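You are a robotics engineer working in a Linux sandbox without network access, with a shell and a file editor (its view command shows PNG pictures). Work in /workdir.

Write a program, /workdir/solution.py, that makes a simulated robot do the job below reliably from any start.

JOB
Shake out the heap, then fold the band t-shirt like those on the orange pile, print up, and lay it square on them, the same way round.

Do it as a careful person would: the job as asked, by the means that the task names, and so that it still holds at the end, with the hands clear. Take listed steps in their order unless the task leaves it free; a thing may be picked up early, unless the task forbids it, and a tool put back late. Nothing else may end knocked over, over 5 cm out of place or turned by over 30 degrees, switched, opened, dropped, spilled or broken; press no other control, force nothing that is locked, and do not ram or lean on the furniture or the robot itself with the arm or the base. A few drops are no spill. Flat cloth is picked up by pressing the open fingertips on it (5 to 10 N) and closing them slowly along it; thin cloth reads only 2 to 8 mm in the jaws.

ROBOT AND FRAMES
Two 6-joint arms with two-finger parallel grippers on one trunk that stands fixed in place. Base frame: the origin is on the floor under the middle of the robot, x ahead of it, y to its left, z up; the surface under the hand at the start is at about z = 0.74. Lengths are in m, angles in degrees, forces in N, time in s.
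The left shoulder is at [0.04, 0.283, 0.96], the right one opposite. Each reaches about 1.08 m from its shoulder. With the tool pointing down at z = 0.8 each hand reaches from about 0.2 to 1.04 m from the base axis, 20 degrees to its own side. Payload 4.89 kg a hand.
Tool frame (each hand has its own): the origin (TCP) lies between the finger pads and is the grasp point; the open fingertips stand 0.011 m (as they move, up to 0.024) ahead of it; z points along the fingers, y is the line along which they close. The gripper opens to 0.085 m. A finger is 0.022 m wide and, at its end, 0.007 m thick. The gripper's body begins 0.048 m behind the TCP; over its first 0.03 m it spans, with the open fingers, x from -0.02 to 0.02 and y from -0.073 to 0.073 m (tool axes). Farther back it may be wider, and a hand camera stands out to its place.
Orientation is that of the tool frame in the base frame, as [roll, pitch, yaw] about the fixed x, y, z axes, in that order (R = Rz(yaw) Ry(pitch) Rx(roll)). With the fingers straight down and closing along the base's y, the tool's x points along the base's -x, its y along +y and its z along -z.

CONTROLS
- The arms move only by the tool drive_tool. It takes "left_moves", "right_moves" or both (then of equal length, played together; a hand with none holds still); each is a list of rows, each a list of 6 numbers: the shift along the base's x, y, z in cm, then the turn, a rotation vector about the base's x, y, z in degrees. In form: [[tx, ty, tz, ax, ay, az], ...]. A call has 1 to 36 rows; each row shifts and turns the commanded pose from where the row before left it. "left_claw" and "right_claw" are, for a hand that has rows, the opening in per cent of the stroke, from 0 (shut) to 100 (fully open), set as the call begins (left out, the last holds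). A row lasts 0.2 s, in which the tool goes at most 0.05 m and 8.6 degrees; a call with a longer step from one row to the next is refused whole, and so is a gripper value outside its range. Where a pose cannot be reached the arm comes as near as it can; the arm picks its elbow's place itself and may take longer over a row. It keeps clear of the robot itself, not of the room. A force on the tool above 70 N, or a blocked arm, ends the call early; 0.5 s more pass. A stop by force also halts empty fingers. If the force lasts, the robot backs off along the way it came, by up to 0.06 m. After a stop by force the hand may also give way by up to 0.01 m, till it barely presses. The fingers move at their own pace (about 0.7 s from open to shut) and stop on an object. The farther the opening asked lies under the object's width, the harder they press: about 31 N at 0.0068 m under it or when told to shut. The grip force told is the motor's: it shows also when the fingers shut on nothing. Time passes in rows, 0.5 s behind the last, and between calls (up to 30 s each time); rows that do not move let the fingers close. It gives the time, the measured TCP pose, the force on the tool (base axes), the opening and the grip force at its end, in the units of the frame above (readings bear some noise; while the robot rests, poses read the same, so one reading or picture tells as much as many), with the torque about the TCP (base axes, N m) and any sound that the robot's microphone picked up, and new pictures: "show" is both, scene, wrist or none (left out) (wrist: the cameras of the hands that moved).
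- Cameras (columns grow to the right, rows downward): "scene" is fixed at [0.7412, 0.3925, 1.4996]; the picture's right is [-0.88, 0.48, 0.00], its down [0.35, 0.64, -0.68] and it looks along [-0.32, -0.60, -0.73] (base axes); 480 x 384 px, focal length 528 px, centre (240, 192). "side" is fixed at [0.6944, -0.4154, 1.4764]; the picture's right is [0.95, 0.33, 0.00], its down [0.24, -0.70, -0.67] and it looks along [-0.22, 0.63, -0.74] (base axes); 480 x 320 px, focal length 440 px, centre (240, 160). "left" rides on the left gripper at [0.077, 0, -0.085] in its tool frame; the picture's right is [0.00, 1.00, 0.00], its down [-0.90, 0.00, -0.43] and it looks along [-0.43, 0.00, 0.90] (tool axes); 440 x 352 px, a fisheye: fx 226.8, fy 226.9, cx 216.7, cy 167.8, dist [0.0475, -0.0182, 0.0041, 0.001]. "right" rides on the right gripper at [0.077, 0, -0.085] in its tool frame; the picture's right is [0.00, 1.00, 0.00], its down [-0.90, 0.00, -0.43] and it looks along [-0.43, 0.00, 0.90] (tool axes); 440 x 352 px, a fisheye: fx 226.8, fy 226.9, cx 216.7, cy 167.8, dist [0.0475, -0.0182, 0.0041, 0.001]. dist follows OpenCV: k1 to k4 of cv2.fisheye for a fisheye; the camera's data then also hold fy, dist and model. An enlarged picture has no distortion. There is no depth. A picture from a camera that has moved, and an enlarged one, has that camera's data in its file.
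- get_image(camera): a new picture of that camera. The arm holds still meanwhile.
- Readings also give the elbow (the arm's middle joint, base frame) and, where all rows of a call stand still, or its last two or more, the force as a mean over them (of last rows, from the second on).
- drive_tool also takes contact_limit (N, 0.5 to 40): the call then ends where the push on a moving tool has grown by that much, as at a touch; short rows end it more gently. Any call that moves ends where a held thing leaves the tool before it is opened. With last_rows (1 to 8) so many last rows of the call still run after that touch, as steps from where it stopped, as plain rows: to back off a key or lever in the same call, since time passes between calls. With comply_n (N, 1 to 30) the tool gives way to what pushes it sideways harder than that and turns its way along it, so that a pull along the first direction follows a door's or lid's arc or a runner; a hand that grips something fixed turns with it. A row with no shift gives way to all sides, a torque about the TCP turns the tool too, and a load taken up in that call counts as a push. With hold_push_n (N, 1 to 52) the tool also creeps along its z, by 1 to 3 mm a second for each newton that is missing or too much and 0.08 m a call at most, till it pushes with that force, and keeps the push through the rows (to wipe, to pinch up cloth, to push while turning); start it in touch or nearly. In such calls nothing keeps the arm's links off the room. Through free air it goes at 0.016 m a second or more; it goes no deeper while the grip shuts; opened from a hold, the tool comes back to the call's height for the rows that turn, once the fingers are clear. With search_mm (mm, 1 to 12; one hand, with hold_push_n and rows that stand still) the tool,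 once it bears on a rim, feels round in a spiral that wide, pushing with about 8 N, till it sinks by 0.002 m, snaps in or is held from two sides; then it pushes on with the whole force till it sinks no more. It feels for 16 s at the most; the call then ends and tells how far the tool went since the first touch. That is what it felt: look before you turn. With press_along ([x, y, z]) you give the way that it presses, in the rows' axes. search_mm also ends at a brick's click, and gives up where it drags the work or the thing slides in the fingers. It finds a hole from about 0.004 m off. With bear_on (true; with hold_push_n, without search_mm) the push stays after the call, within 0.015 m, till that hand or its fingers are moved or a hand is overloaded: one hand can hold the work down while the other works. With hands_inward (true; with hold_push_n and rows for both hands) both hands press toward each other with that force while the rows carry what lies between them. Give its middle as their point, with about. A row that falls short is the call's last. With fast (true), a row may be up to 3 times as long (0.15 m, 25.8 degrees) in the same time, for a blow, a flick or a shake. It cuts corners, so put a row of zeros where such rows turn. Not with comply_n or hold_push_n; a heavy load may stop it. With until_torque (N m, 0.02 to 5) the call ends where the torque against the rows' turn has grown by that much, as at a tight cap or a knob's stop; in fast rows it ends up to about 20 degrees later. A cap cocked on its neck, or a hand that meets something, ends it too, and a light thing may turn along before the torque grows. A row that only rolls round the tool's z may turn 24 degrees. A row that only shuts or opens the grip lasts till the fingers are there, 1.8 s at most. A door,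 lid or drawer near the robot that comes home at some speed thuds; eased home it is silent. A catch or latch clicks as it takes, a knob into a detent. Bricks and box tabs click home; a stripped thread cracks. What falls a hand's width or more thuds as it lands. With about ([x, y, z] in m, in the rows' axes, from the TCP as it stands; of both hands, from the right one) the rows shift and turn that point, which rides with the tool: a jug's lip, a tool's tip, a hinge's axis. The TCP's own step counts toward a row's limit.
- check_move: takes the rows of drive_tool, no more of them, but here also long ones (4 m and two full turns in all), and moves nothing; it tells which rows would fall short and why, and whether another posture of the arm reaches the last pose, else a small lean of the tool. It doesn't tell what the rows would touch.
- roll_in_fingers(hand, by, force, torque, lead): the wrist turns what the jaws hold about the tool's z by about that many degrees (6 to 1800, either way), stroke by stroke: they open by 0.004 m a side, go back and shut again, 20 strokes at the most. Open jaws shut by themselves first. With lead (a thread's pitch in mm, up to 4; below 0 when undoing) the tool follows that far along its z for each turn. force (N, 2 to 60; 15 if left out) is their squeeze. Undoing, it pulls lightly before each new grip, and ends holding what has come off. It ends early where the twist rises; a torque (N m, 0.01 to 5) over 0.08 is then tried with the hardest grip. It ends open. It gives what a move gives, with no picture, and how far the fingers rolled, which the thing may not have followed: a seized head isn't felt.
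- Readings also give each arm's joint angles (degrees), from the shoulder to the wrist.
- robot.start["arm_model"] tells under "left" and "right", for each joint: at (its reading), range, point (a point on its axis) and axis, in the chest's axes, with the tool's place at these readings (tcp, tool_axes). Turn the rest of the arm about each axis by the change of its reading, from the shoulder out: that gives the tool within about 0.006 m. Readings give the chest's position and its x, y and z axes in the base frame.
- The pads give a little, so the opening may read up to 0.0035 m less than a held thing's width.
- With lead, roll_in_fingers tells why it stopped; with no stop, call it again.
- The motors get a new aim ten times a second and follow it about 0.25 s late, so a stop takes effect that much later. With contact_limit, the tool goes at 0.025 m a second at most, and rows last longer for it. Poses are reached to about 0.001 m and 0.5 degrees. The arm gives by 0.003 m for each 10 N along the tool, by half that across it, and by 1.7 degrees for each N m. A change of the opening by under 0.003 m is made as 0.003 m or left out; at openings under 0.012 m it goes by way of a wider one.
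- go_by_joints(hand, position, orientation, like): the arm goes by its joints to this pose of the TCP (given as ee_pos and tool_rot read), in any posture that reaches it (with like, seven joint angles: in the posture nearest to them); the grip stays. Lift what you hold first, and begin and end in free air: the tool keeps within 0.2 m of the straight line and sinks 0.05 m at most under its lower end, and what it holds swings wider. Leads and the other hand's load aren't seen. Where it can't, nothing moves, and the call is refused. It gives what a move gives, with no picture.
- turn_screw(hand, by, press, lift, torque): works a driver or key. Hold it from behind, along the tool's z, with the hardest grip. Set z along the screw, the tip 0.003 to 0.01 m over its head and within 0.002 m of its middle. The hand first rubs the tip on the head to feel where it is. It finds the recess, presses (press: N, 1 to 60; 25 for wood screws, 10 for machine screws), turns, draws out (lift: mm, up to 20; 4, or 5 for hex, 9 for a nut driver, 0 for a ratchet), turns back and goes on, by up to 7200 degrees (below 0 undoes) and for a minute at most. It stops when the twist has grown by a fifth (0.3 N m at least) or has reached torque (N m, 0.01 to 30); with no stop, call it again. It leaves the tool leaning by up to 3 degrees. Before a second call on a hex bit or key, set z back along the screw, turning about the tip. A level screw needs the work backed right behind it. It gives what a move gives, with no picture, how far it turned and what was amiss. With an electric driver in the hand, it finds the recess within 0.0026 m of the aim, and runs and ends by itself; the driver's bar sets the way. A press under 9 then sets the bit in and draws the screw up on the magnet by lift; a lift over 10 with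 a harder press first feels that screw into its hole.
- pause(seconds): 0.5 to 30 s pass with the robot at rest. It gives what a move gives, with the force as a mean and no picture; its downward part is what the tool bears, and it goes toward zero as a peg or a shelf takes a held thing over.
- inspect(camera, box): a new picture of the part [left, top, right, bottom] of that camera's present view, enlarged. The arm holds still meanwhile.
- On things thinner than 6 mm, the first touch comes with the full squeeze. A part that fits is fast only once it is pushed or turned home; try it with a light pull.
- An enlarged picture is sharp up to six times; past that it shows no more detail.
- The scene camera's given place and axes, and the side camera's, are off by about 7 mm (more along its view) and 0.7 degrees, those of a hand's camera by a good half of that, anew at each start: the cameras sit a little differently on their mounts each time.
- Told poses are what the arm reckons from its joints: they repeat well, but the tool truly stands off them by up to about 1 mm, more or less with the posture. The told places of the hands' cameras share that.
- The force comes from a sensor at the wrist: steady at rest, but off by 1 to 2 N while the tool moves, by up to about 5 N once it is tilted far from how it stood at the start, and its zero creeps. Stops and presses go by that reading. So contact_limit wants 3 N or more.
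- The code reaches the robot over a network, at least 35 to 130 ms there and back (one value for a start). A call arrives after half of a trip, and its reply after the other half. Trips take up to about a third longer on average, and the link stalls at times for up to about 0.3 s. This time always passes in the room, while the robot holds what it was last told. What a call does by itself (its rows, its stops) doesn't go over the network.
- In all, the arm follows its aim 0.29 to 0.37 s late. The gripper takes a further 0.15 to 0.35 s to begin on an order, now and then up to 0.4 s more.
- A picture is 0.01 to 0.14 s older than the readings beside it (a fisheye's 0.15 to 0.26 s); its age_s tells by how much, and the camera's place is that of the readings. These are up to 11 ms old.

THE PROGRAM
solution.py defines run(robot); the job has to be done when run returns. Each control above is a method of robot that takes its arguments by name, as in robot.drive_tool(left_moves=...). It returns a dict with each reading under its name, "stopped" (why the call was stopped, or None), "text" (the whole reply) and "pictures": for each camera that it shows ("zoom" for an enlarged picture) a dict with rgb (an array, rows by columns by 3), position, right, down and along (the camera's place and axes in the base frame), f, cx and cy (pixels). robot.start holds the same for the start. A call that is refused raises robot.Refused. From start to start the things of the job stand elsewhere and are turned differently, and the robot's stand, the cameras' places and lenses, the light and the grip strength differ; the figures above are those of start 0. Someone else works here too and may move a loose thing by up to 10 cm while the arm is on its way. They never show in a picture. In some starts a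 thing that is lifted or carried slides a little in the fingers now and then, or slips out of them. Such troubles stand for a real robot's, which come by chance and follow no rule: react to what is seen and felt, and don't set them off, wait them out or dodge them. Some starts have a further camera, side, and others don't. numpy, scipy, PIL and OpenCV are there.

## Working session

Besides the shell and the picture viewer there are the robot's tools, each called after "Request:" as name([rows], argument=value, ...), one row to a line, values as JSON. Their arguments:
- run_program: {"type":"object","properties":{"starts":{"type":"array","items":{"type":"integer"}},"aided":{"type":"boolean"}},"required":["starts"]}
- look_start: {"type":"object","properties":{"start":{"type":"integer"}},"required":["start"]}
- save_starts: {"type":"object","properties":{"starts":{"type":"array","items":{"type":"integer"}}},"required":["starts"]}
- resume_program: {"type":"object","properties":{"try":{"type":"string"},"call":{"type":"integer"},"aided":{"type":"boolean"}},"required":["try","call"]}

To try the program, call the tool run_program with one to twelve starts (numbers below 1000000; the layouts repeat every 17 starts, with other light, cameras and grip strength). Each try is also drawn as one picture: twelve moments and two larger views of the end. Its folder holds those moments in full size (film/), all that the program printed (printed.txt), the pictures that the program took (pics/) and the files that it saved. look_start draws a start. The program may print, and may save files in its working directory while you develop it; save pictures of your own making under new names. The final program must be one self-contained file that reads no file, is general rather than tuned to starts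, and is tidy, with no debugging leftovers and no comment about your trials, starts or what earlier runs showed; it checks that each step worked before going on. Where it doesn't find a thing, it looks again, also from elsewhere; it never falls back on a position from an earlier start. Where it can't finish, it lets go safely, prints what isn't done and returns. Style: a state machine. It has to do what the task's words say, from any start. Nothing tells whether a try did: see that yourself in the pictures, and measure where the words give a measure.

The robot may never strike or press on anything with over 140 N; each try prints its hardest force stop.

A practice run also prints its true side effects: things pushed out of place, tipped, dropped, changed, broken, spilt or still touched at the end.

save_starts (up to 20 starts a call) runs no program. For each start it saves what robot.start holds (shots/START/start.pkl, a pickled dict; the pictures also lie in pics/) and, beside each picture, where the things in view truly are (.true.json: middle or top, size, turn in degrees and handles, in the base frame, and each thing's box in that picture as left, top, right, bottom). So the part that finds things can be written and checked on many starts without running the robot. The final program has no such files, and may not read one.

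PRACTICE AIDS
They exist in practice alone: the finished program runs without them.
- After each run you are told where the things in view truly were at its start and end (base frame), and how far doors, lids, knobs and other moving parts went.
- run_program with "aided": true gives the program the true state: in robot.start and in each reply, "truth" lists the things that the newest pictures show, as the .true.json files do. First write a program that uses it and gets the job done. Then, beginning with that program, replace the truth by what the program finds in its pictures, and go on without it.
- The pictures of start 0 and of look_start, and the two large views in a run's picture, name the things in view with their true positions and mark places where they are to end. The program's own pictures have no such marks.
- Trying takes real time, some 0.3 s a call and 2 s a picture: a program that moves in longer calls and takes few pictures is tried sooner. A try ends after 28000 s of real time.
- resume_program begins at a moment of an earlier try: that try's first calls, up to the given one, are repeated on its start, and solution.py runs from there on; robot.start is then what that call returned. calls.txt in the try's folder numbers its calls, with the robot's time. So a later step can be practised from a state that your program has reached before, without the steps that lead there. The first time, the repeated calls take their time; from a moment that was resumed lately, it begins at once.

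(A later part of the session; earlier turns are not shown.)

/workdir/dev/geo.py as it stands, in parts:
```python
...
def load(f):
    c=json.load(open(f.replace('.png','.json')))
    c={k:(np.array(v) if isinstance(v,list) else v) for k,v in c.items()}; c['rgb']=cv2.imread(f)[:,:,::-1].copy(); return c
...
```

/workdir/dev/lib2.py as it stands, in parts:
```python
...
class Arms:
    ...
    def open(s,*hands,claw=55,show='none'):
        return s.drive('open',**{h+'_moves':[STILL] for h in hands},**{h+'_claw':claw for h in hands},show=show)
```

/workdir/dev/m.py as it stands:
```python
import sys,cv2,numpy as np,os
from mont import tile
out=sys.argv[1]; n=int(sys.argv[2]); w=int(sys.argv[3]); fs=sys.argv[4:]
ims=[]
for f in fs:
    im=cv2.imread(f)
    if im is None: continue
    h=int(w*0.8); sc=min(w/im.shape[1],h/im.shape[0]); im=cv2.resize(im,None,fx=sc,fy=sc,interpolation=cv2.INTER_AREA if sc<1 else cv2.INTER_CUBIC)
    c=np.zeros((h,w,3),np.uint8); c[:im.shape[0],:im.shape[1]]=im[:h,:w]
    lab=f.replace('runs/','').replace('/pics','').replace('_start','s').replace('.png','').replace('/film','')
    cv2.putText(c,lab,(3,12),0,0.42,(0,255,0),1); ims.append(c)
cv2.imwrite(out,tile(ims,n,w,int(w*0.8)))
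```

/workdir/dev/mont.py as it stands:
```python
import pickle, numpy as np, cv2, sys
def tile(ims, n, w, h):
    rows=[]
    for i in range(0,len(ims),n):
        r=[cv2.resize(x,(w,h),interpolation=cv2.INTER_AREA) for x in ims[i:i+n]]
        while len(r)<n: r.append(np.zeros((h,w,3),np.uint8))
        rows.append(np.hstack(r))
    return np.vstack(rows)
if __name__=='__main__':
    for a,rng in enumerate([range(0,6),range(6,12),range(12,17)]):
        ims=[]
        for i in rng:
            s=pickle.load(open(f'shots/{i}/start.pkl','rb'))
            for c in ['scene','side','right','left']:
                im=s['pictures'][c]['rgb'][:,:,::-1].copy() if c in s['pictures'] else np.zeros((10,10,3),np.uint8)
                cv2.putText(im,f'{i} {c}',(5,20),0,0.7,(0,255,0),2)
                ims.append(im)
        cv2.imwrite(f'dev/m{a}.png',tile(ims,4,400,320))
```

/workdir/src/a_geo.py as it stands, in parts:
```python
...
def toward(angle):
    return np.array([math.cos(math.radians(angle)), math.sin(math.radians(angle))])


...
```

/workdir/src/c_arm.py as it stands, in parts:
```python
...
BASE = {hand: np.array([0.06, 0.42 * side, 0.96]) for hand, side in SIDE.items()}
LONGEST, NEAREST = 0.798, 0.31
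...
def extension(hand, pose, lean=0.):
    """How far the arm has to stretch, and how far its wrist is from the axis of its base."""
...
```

View /tmp/a.png

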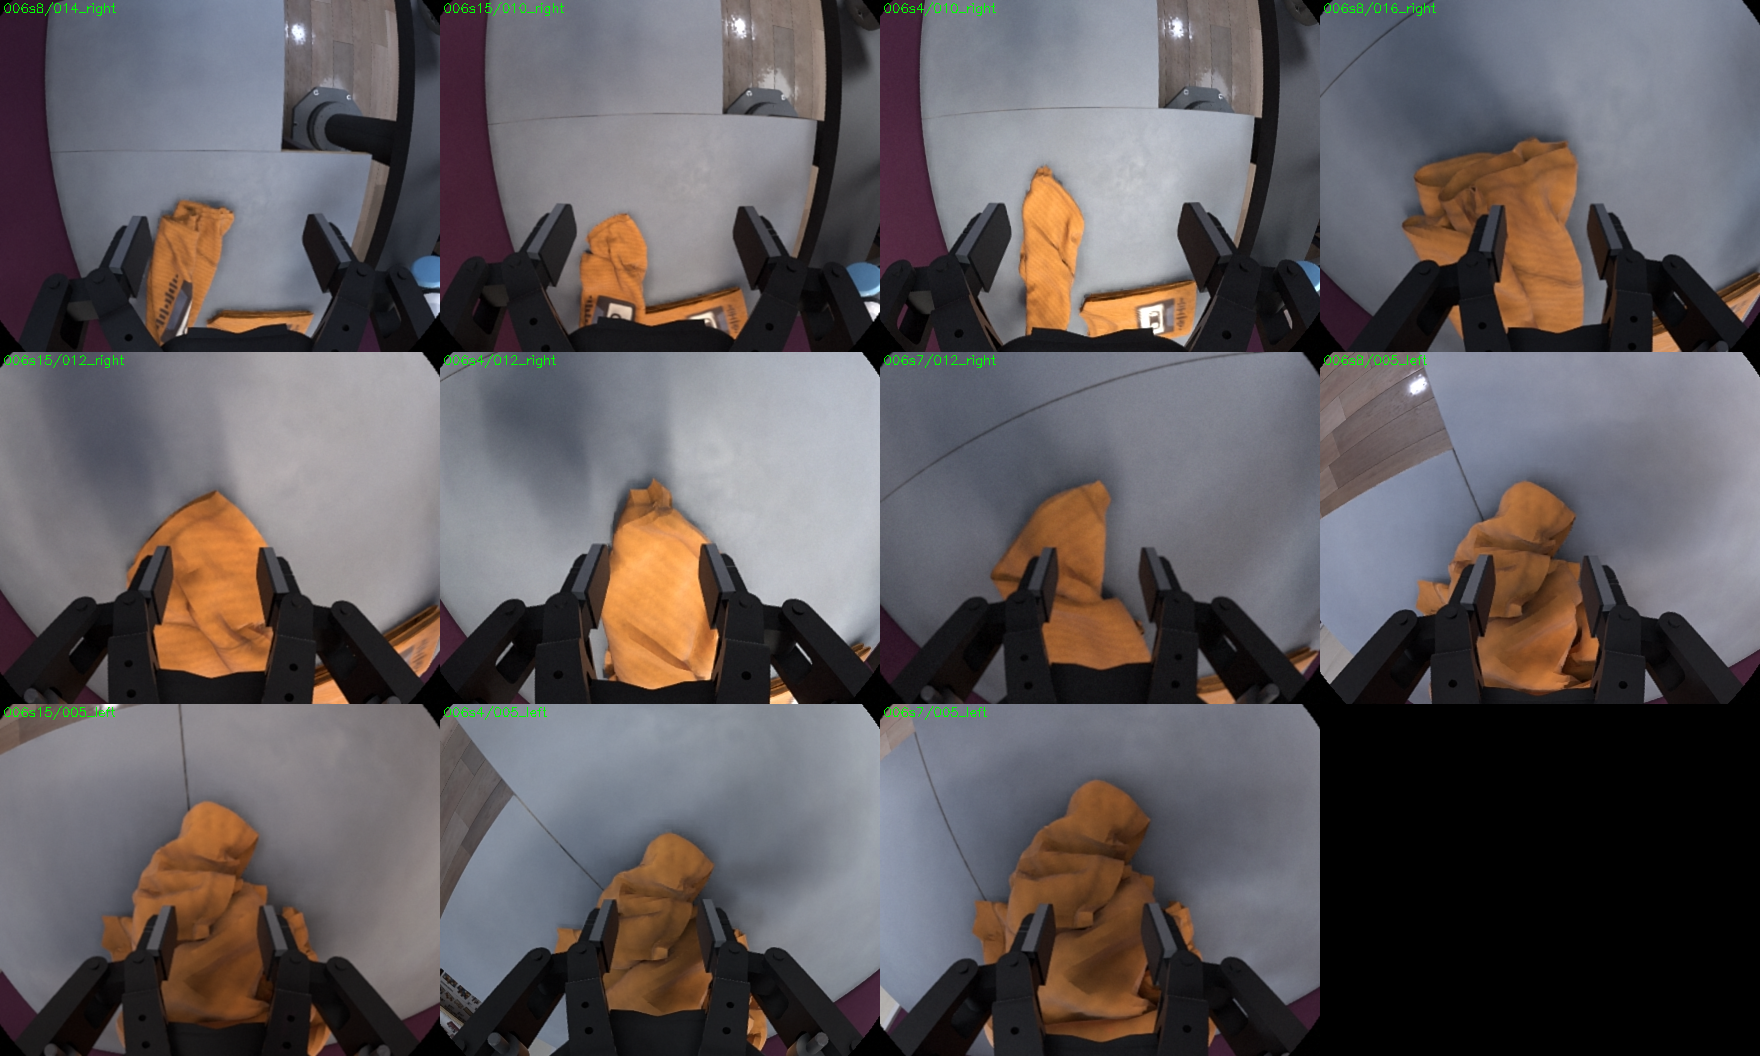

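```bash
cd /workdir; python dev/m.py /tmp/a.png 3 600 runs/006_start12/film/06_79s.png runs/006_start12/film/07_90s.png runs/006_start7/film/0[789]*.png runs/006_start4/film/09*.png; sed -n '/^\[3[2-9]\]/p' runs/006_start12/log.txt | cut -c1-700; python - <<'E'
import pickle,pprint
s=pickle.load(open('/workdir/shots/12/start.pkl','rb'))
pprint.pprint(s['arm_model'],width=200); print({k:v for k,v in s.items() if k not in('pictures','arm_model','text')})
E
```

```text
[32] fold_length/look n9 clk 84.7 (+3.8) real 50 | l [0.4399, 0.6723, 1.1928] F[0.2, -0.6, 0.4] op 0.0851 ff 0.0 | r [0.5993, 0.0726, 1.2763] F[-1.0, -0.5, 0.0] op 0.0851 ff 0.0 
[33] fold_length/dbg inspect
[34] fold_length n5 clk 86.6 (+1.9) real 3 STOP stopped in row 5 (left hand): the arm was blocked (arm near the other arm); the commanded pose is now the measured one | l [0.72, 0.5587, 1.0523] F[-0.7, -1.2, 1.8] op 0.0851 ff 0.1 | r [0.5807, 0.2128, 1.0752] F[-1.0, -0.3, 0.7] op 0.0851 ff 0.3 stops so far: 1
[35] recover/release/claws n1 clk 88.2 (+1.6) real 3 | l [0.7169, 0.5644, 1.049] F[0.3, 0.0, 0.3] op 0.0471 ff 0.1 | r [0.582, 0.2132, 1.073] F[0.1, 0.5, 0.2] op 0.0471 ff 0.1 stops so far: 1
[36] recover/look n6 clk 90.4 (+2.2) real 7 | l [0.4358, 0.677, 1.1897] F[0.7, -0.2, 0.1] op 0.0851 ff 0.0 | r [0.5774, 0.0343, 1.3255] F[-0.2, -0.1, 0.1] op 0.0851 ff 0.2 stops so far: 1
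[37] lift n6 clk 92.4 (+2.0) real 4 | r [0.4498, -0.62, 1.1435] F[-0.2, -0.9, 0.2] op 0.0851 ff 0.0 stops so far: 1
[38] lift/pinch n9 clk 95.2 (+2.8) real 7 | l [0.5896, -0.1951, 0.8329] F[0.3, 0.1, 0.5] op 0.0471 ff 0.1 stops so far: 1
[39] lift/pinch n4 clk 96.8 (+1.6) real 37 | l [0.5917, -0.196, 0.7656] F[0.0, 0.4, 3.7] op 0.0475 ff 0.4 stops so far: 1
{'left': {'at': [-17.86, 3.96, 0.0, 98.48, 102.45, 89.99, -17.84],
          'axis': [[0.0, 0.0, -1.0], [-0.3066, 0.9518, 0.0], [0.0, 0.0, 0.0], [-0.3066, 0.9518, 0.0], [0.3066, -0.9518, 0.0], [0.9518, 0.3066, 0.0], [-0.0001, 0.0002, 1.0]],
          'point': [[0.06, 0.42, 0.0], [0.1023, 0.2886, 0.0], [0.1023, 0.2886, 0.0], [0.0901, 0.4223, 0.424], [0.4544, 0.5397, 0.3395], [0.4934, 0.4188, 0.3395], [0.5886, 0.4495, 0.2395]],
          'range': [[-170.0, 170.0], [-95.0, 112.0], [0.0, 0.0], [2.0, 164.0], [-66.0, 273.0], [-170.0, 170.0], [-175.0, 175.0]],
          'slides': [False, False, False, False, False, False, False],
          'tcp': [0.5886, 0.4494, 0.0975],
          'tool_axes': [[-1.0, -0.0002, -0.0001], [-0.0002, 1.0, -0.0002], [0.0001, -0.0002, -1.0]]},
 'right': {'at': [19.77, 12.91, 0.0, 93.82, 106.76, 89.98, 19.79],
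           'axis': [[0.0, 0.0, 1.0], [-0.3382, 0.9411, 0.0], [0.0, 0.0, 0.0], [-0.3382, 0.9411, 0.0], [0.3382, -0.9411, 0.0], [-0.9411, -0.3382, -0.0005], [0.0003, 0.0005, -1.0]],
           'point': [[0.06, -0.42, 0.0], [0.0133, -0.2901, 0.0], [0.0133, -0.2901, 0.0], [0.147, -0.3813, 0.4142], [0.5003, -0.2543, 0.3014], [0.4573, -0.1348, 0.3014], [0.5515, -0.1009, 0.2014]],
           'range': [[-170.0, 170.0], [-95.0, 112.0], [0.0, 0.0], [2.0, 164.0], [-66.0, 273.0], [-170.0, 170.0], [-175.0, 175.0]],
           'slides': [False, False, False, False, False, False, False],
           'tcp': [0.5515, -0.1009, 0.0594],
           'tool_axes': [[-1.0, 0.0003, -0.0003], [0.0003, 1.0, 0.0005], [0.0003, 0.0005, -1.0]]}}
{'stopped': None, 'clock': 0.0, 'left_ee_pos': [0.5886, 0.4494, 1.0575], 'left_tool_rot': [180.0, 0.0, -180.0], 'left_ft_force': [0.0, 0.0, 0.0], 'left_moment': [0.0, 0.0, 0.0], 'left_opening': 0.0851, 'left_finger_force': 0.1, 'left_joint angles': [-17.9, 4.0, 0.0, 98.5, 102.4, 90.0, -17.8], 'left_elbow': [0.0899, 0.4219, 1.3838], 'right_ee_pos': [0.5513, -0.101, 1.0194], 'right_tool_rot': [180.0, 0.0, -180.0], 'right_ft_force': [0.0, 0.0, 0.0], 'right_moment': [0.0, 0.0, 0.0], 'right_opening': 0.0851, 'right_finger_force': 0.0, 'right_joint angles': [19.8, 12.9, 0.0, 93.8, 106.8, 90.0, 19.8], 'right_elbow': [0.1471, -0.381, 1.3739], 'chest position': [0.0, 0.0002, 0.9601], 'chest axes': [[1.0, 0.0, 0.0], [0.0, 1.0, 0.0], [0.0, 0.0, 1.0]]}
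```

View /tmp/a.png

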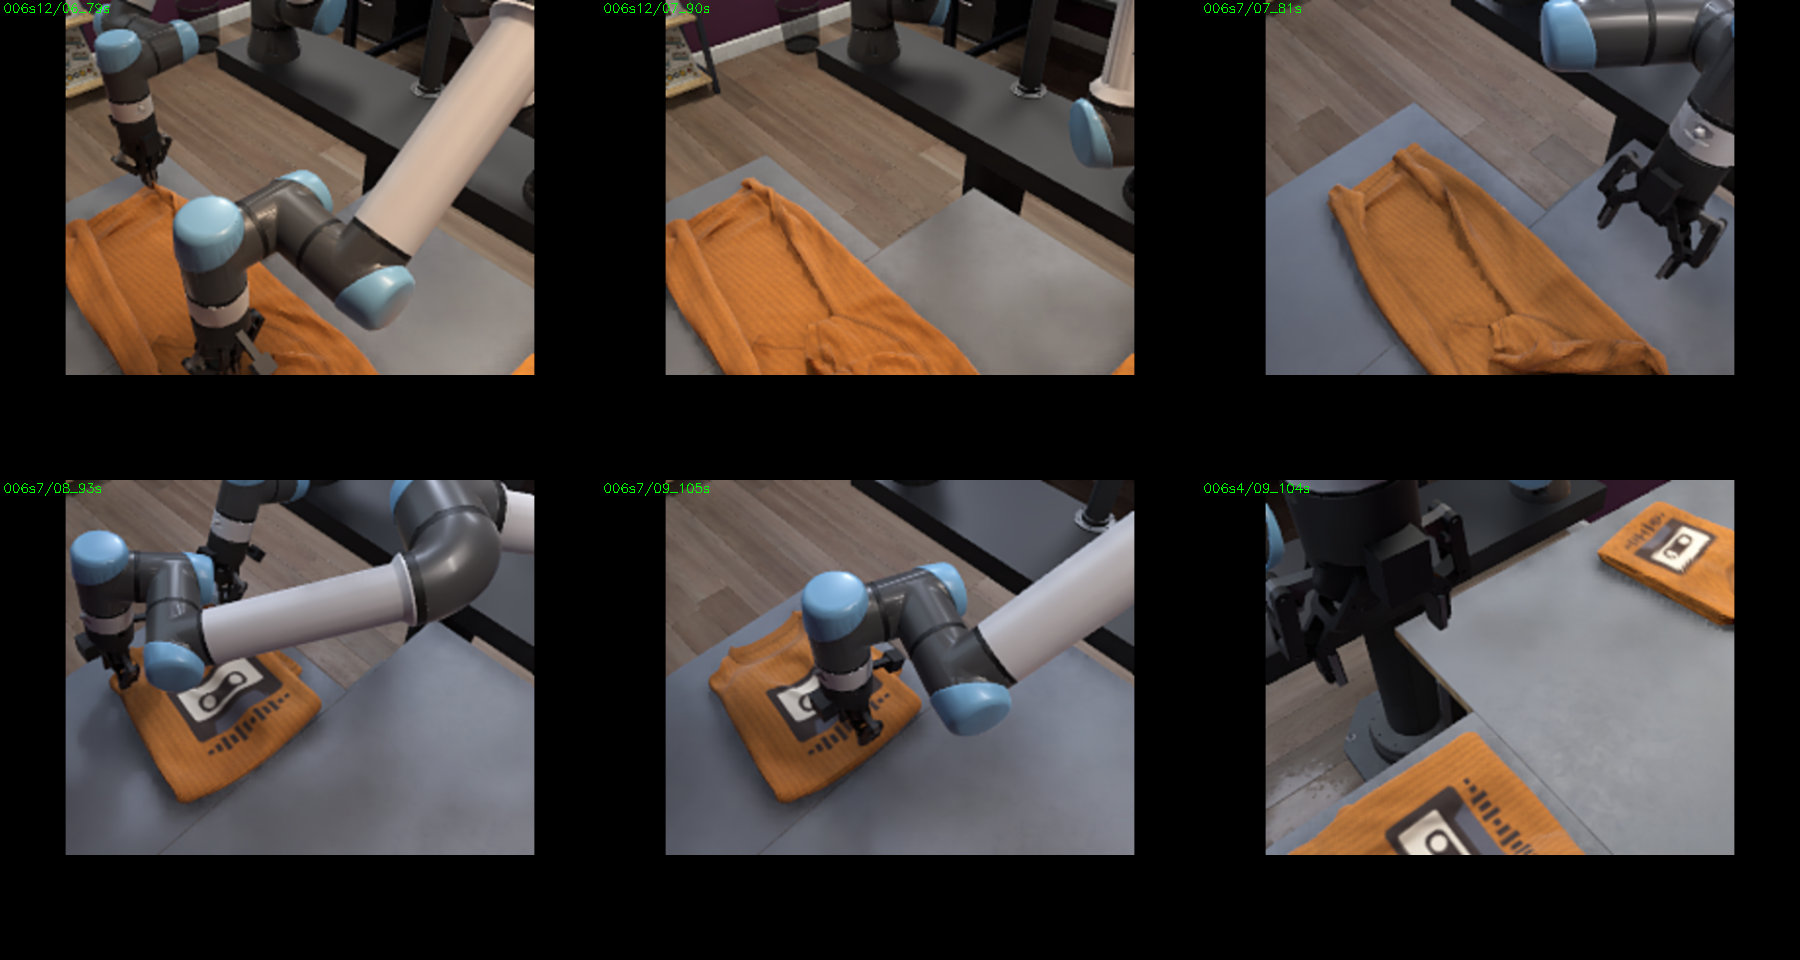

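```bash
cd /workdir; cat dev/build.sh; cat src/a_geo.py src/c_arm.py > /tmp/t.py; cat >> /tmp/t.py <<'E'
for z in (0.79,0.9,1.0,1.17,1.3):
    o=[]
    for lim in (0,20,36,45,60,75,90,110):
        r=max(r for r in np.arange(0.5,1.2,0.005) if min(extension('right',np.r_[BASE['right'][:2]+r*toward(50),z,90,0],l)[0] for l in range(0,lim+1,3))<LONGEST)
        o.append(f'{lim}:{r:.3f}')
    print(z,*o)
E
python /tmp/t.py; cp -r src src_006; cat runs/006_start4/printed.txt | tail -20
```

```text
cd /workdir; cat src/a_geo.py src/b_see.py src/c_arm.py src/d_job.py dev/hook.py dev/var.py > solution.py
0.79 0:0.900 20:0.980 36:1.045 45:1.065 60:1.080 75:1.080 90:1.080 110:1.080
0.9 0:0.880 20:0.965 36:1.035 45:1.060 60:1.085 75:1.090 90:1.090 110:1.090
1.0 0:0.845 20:0.935 36:1.015 45:1.045 60:1.080 75:1.090 90:1.090 110:1.090
1.17 0:0.750 20:0.855 36:0.945 45:0.985 60:1.035 75:1.060 90:1.065 110:1.065
1.3 0:0.630 20:0.745 36:0.860 45:0.910 60:0.975 75:1.015 90:1.025 110:1.025
final [-0.181 -0.178] [0.166 0.15 ] [-0.037  0.004] 0.0079
```

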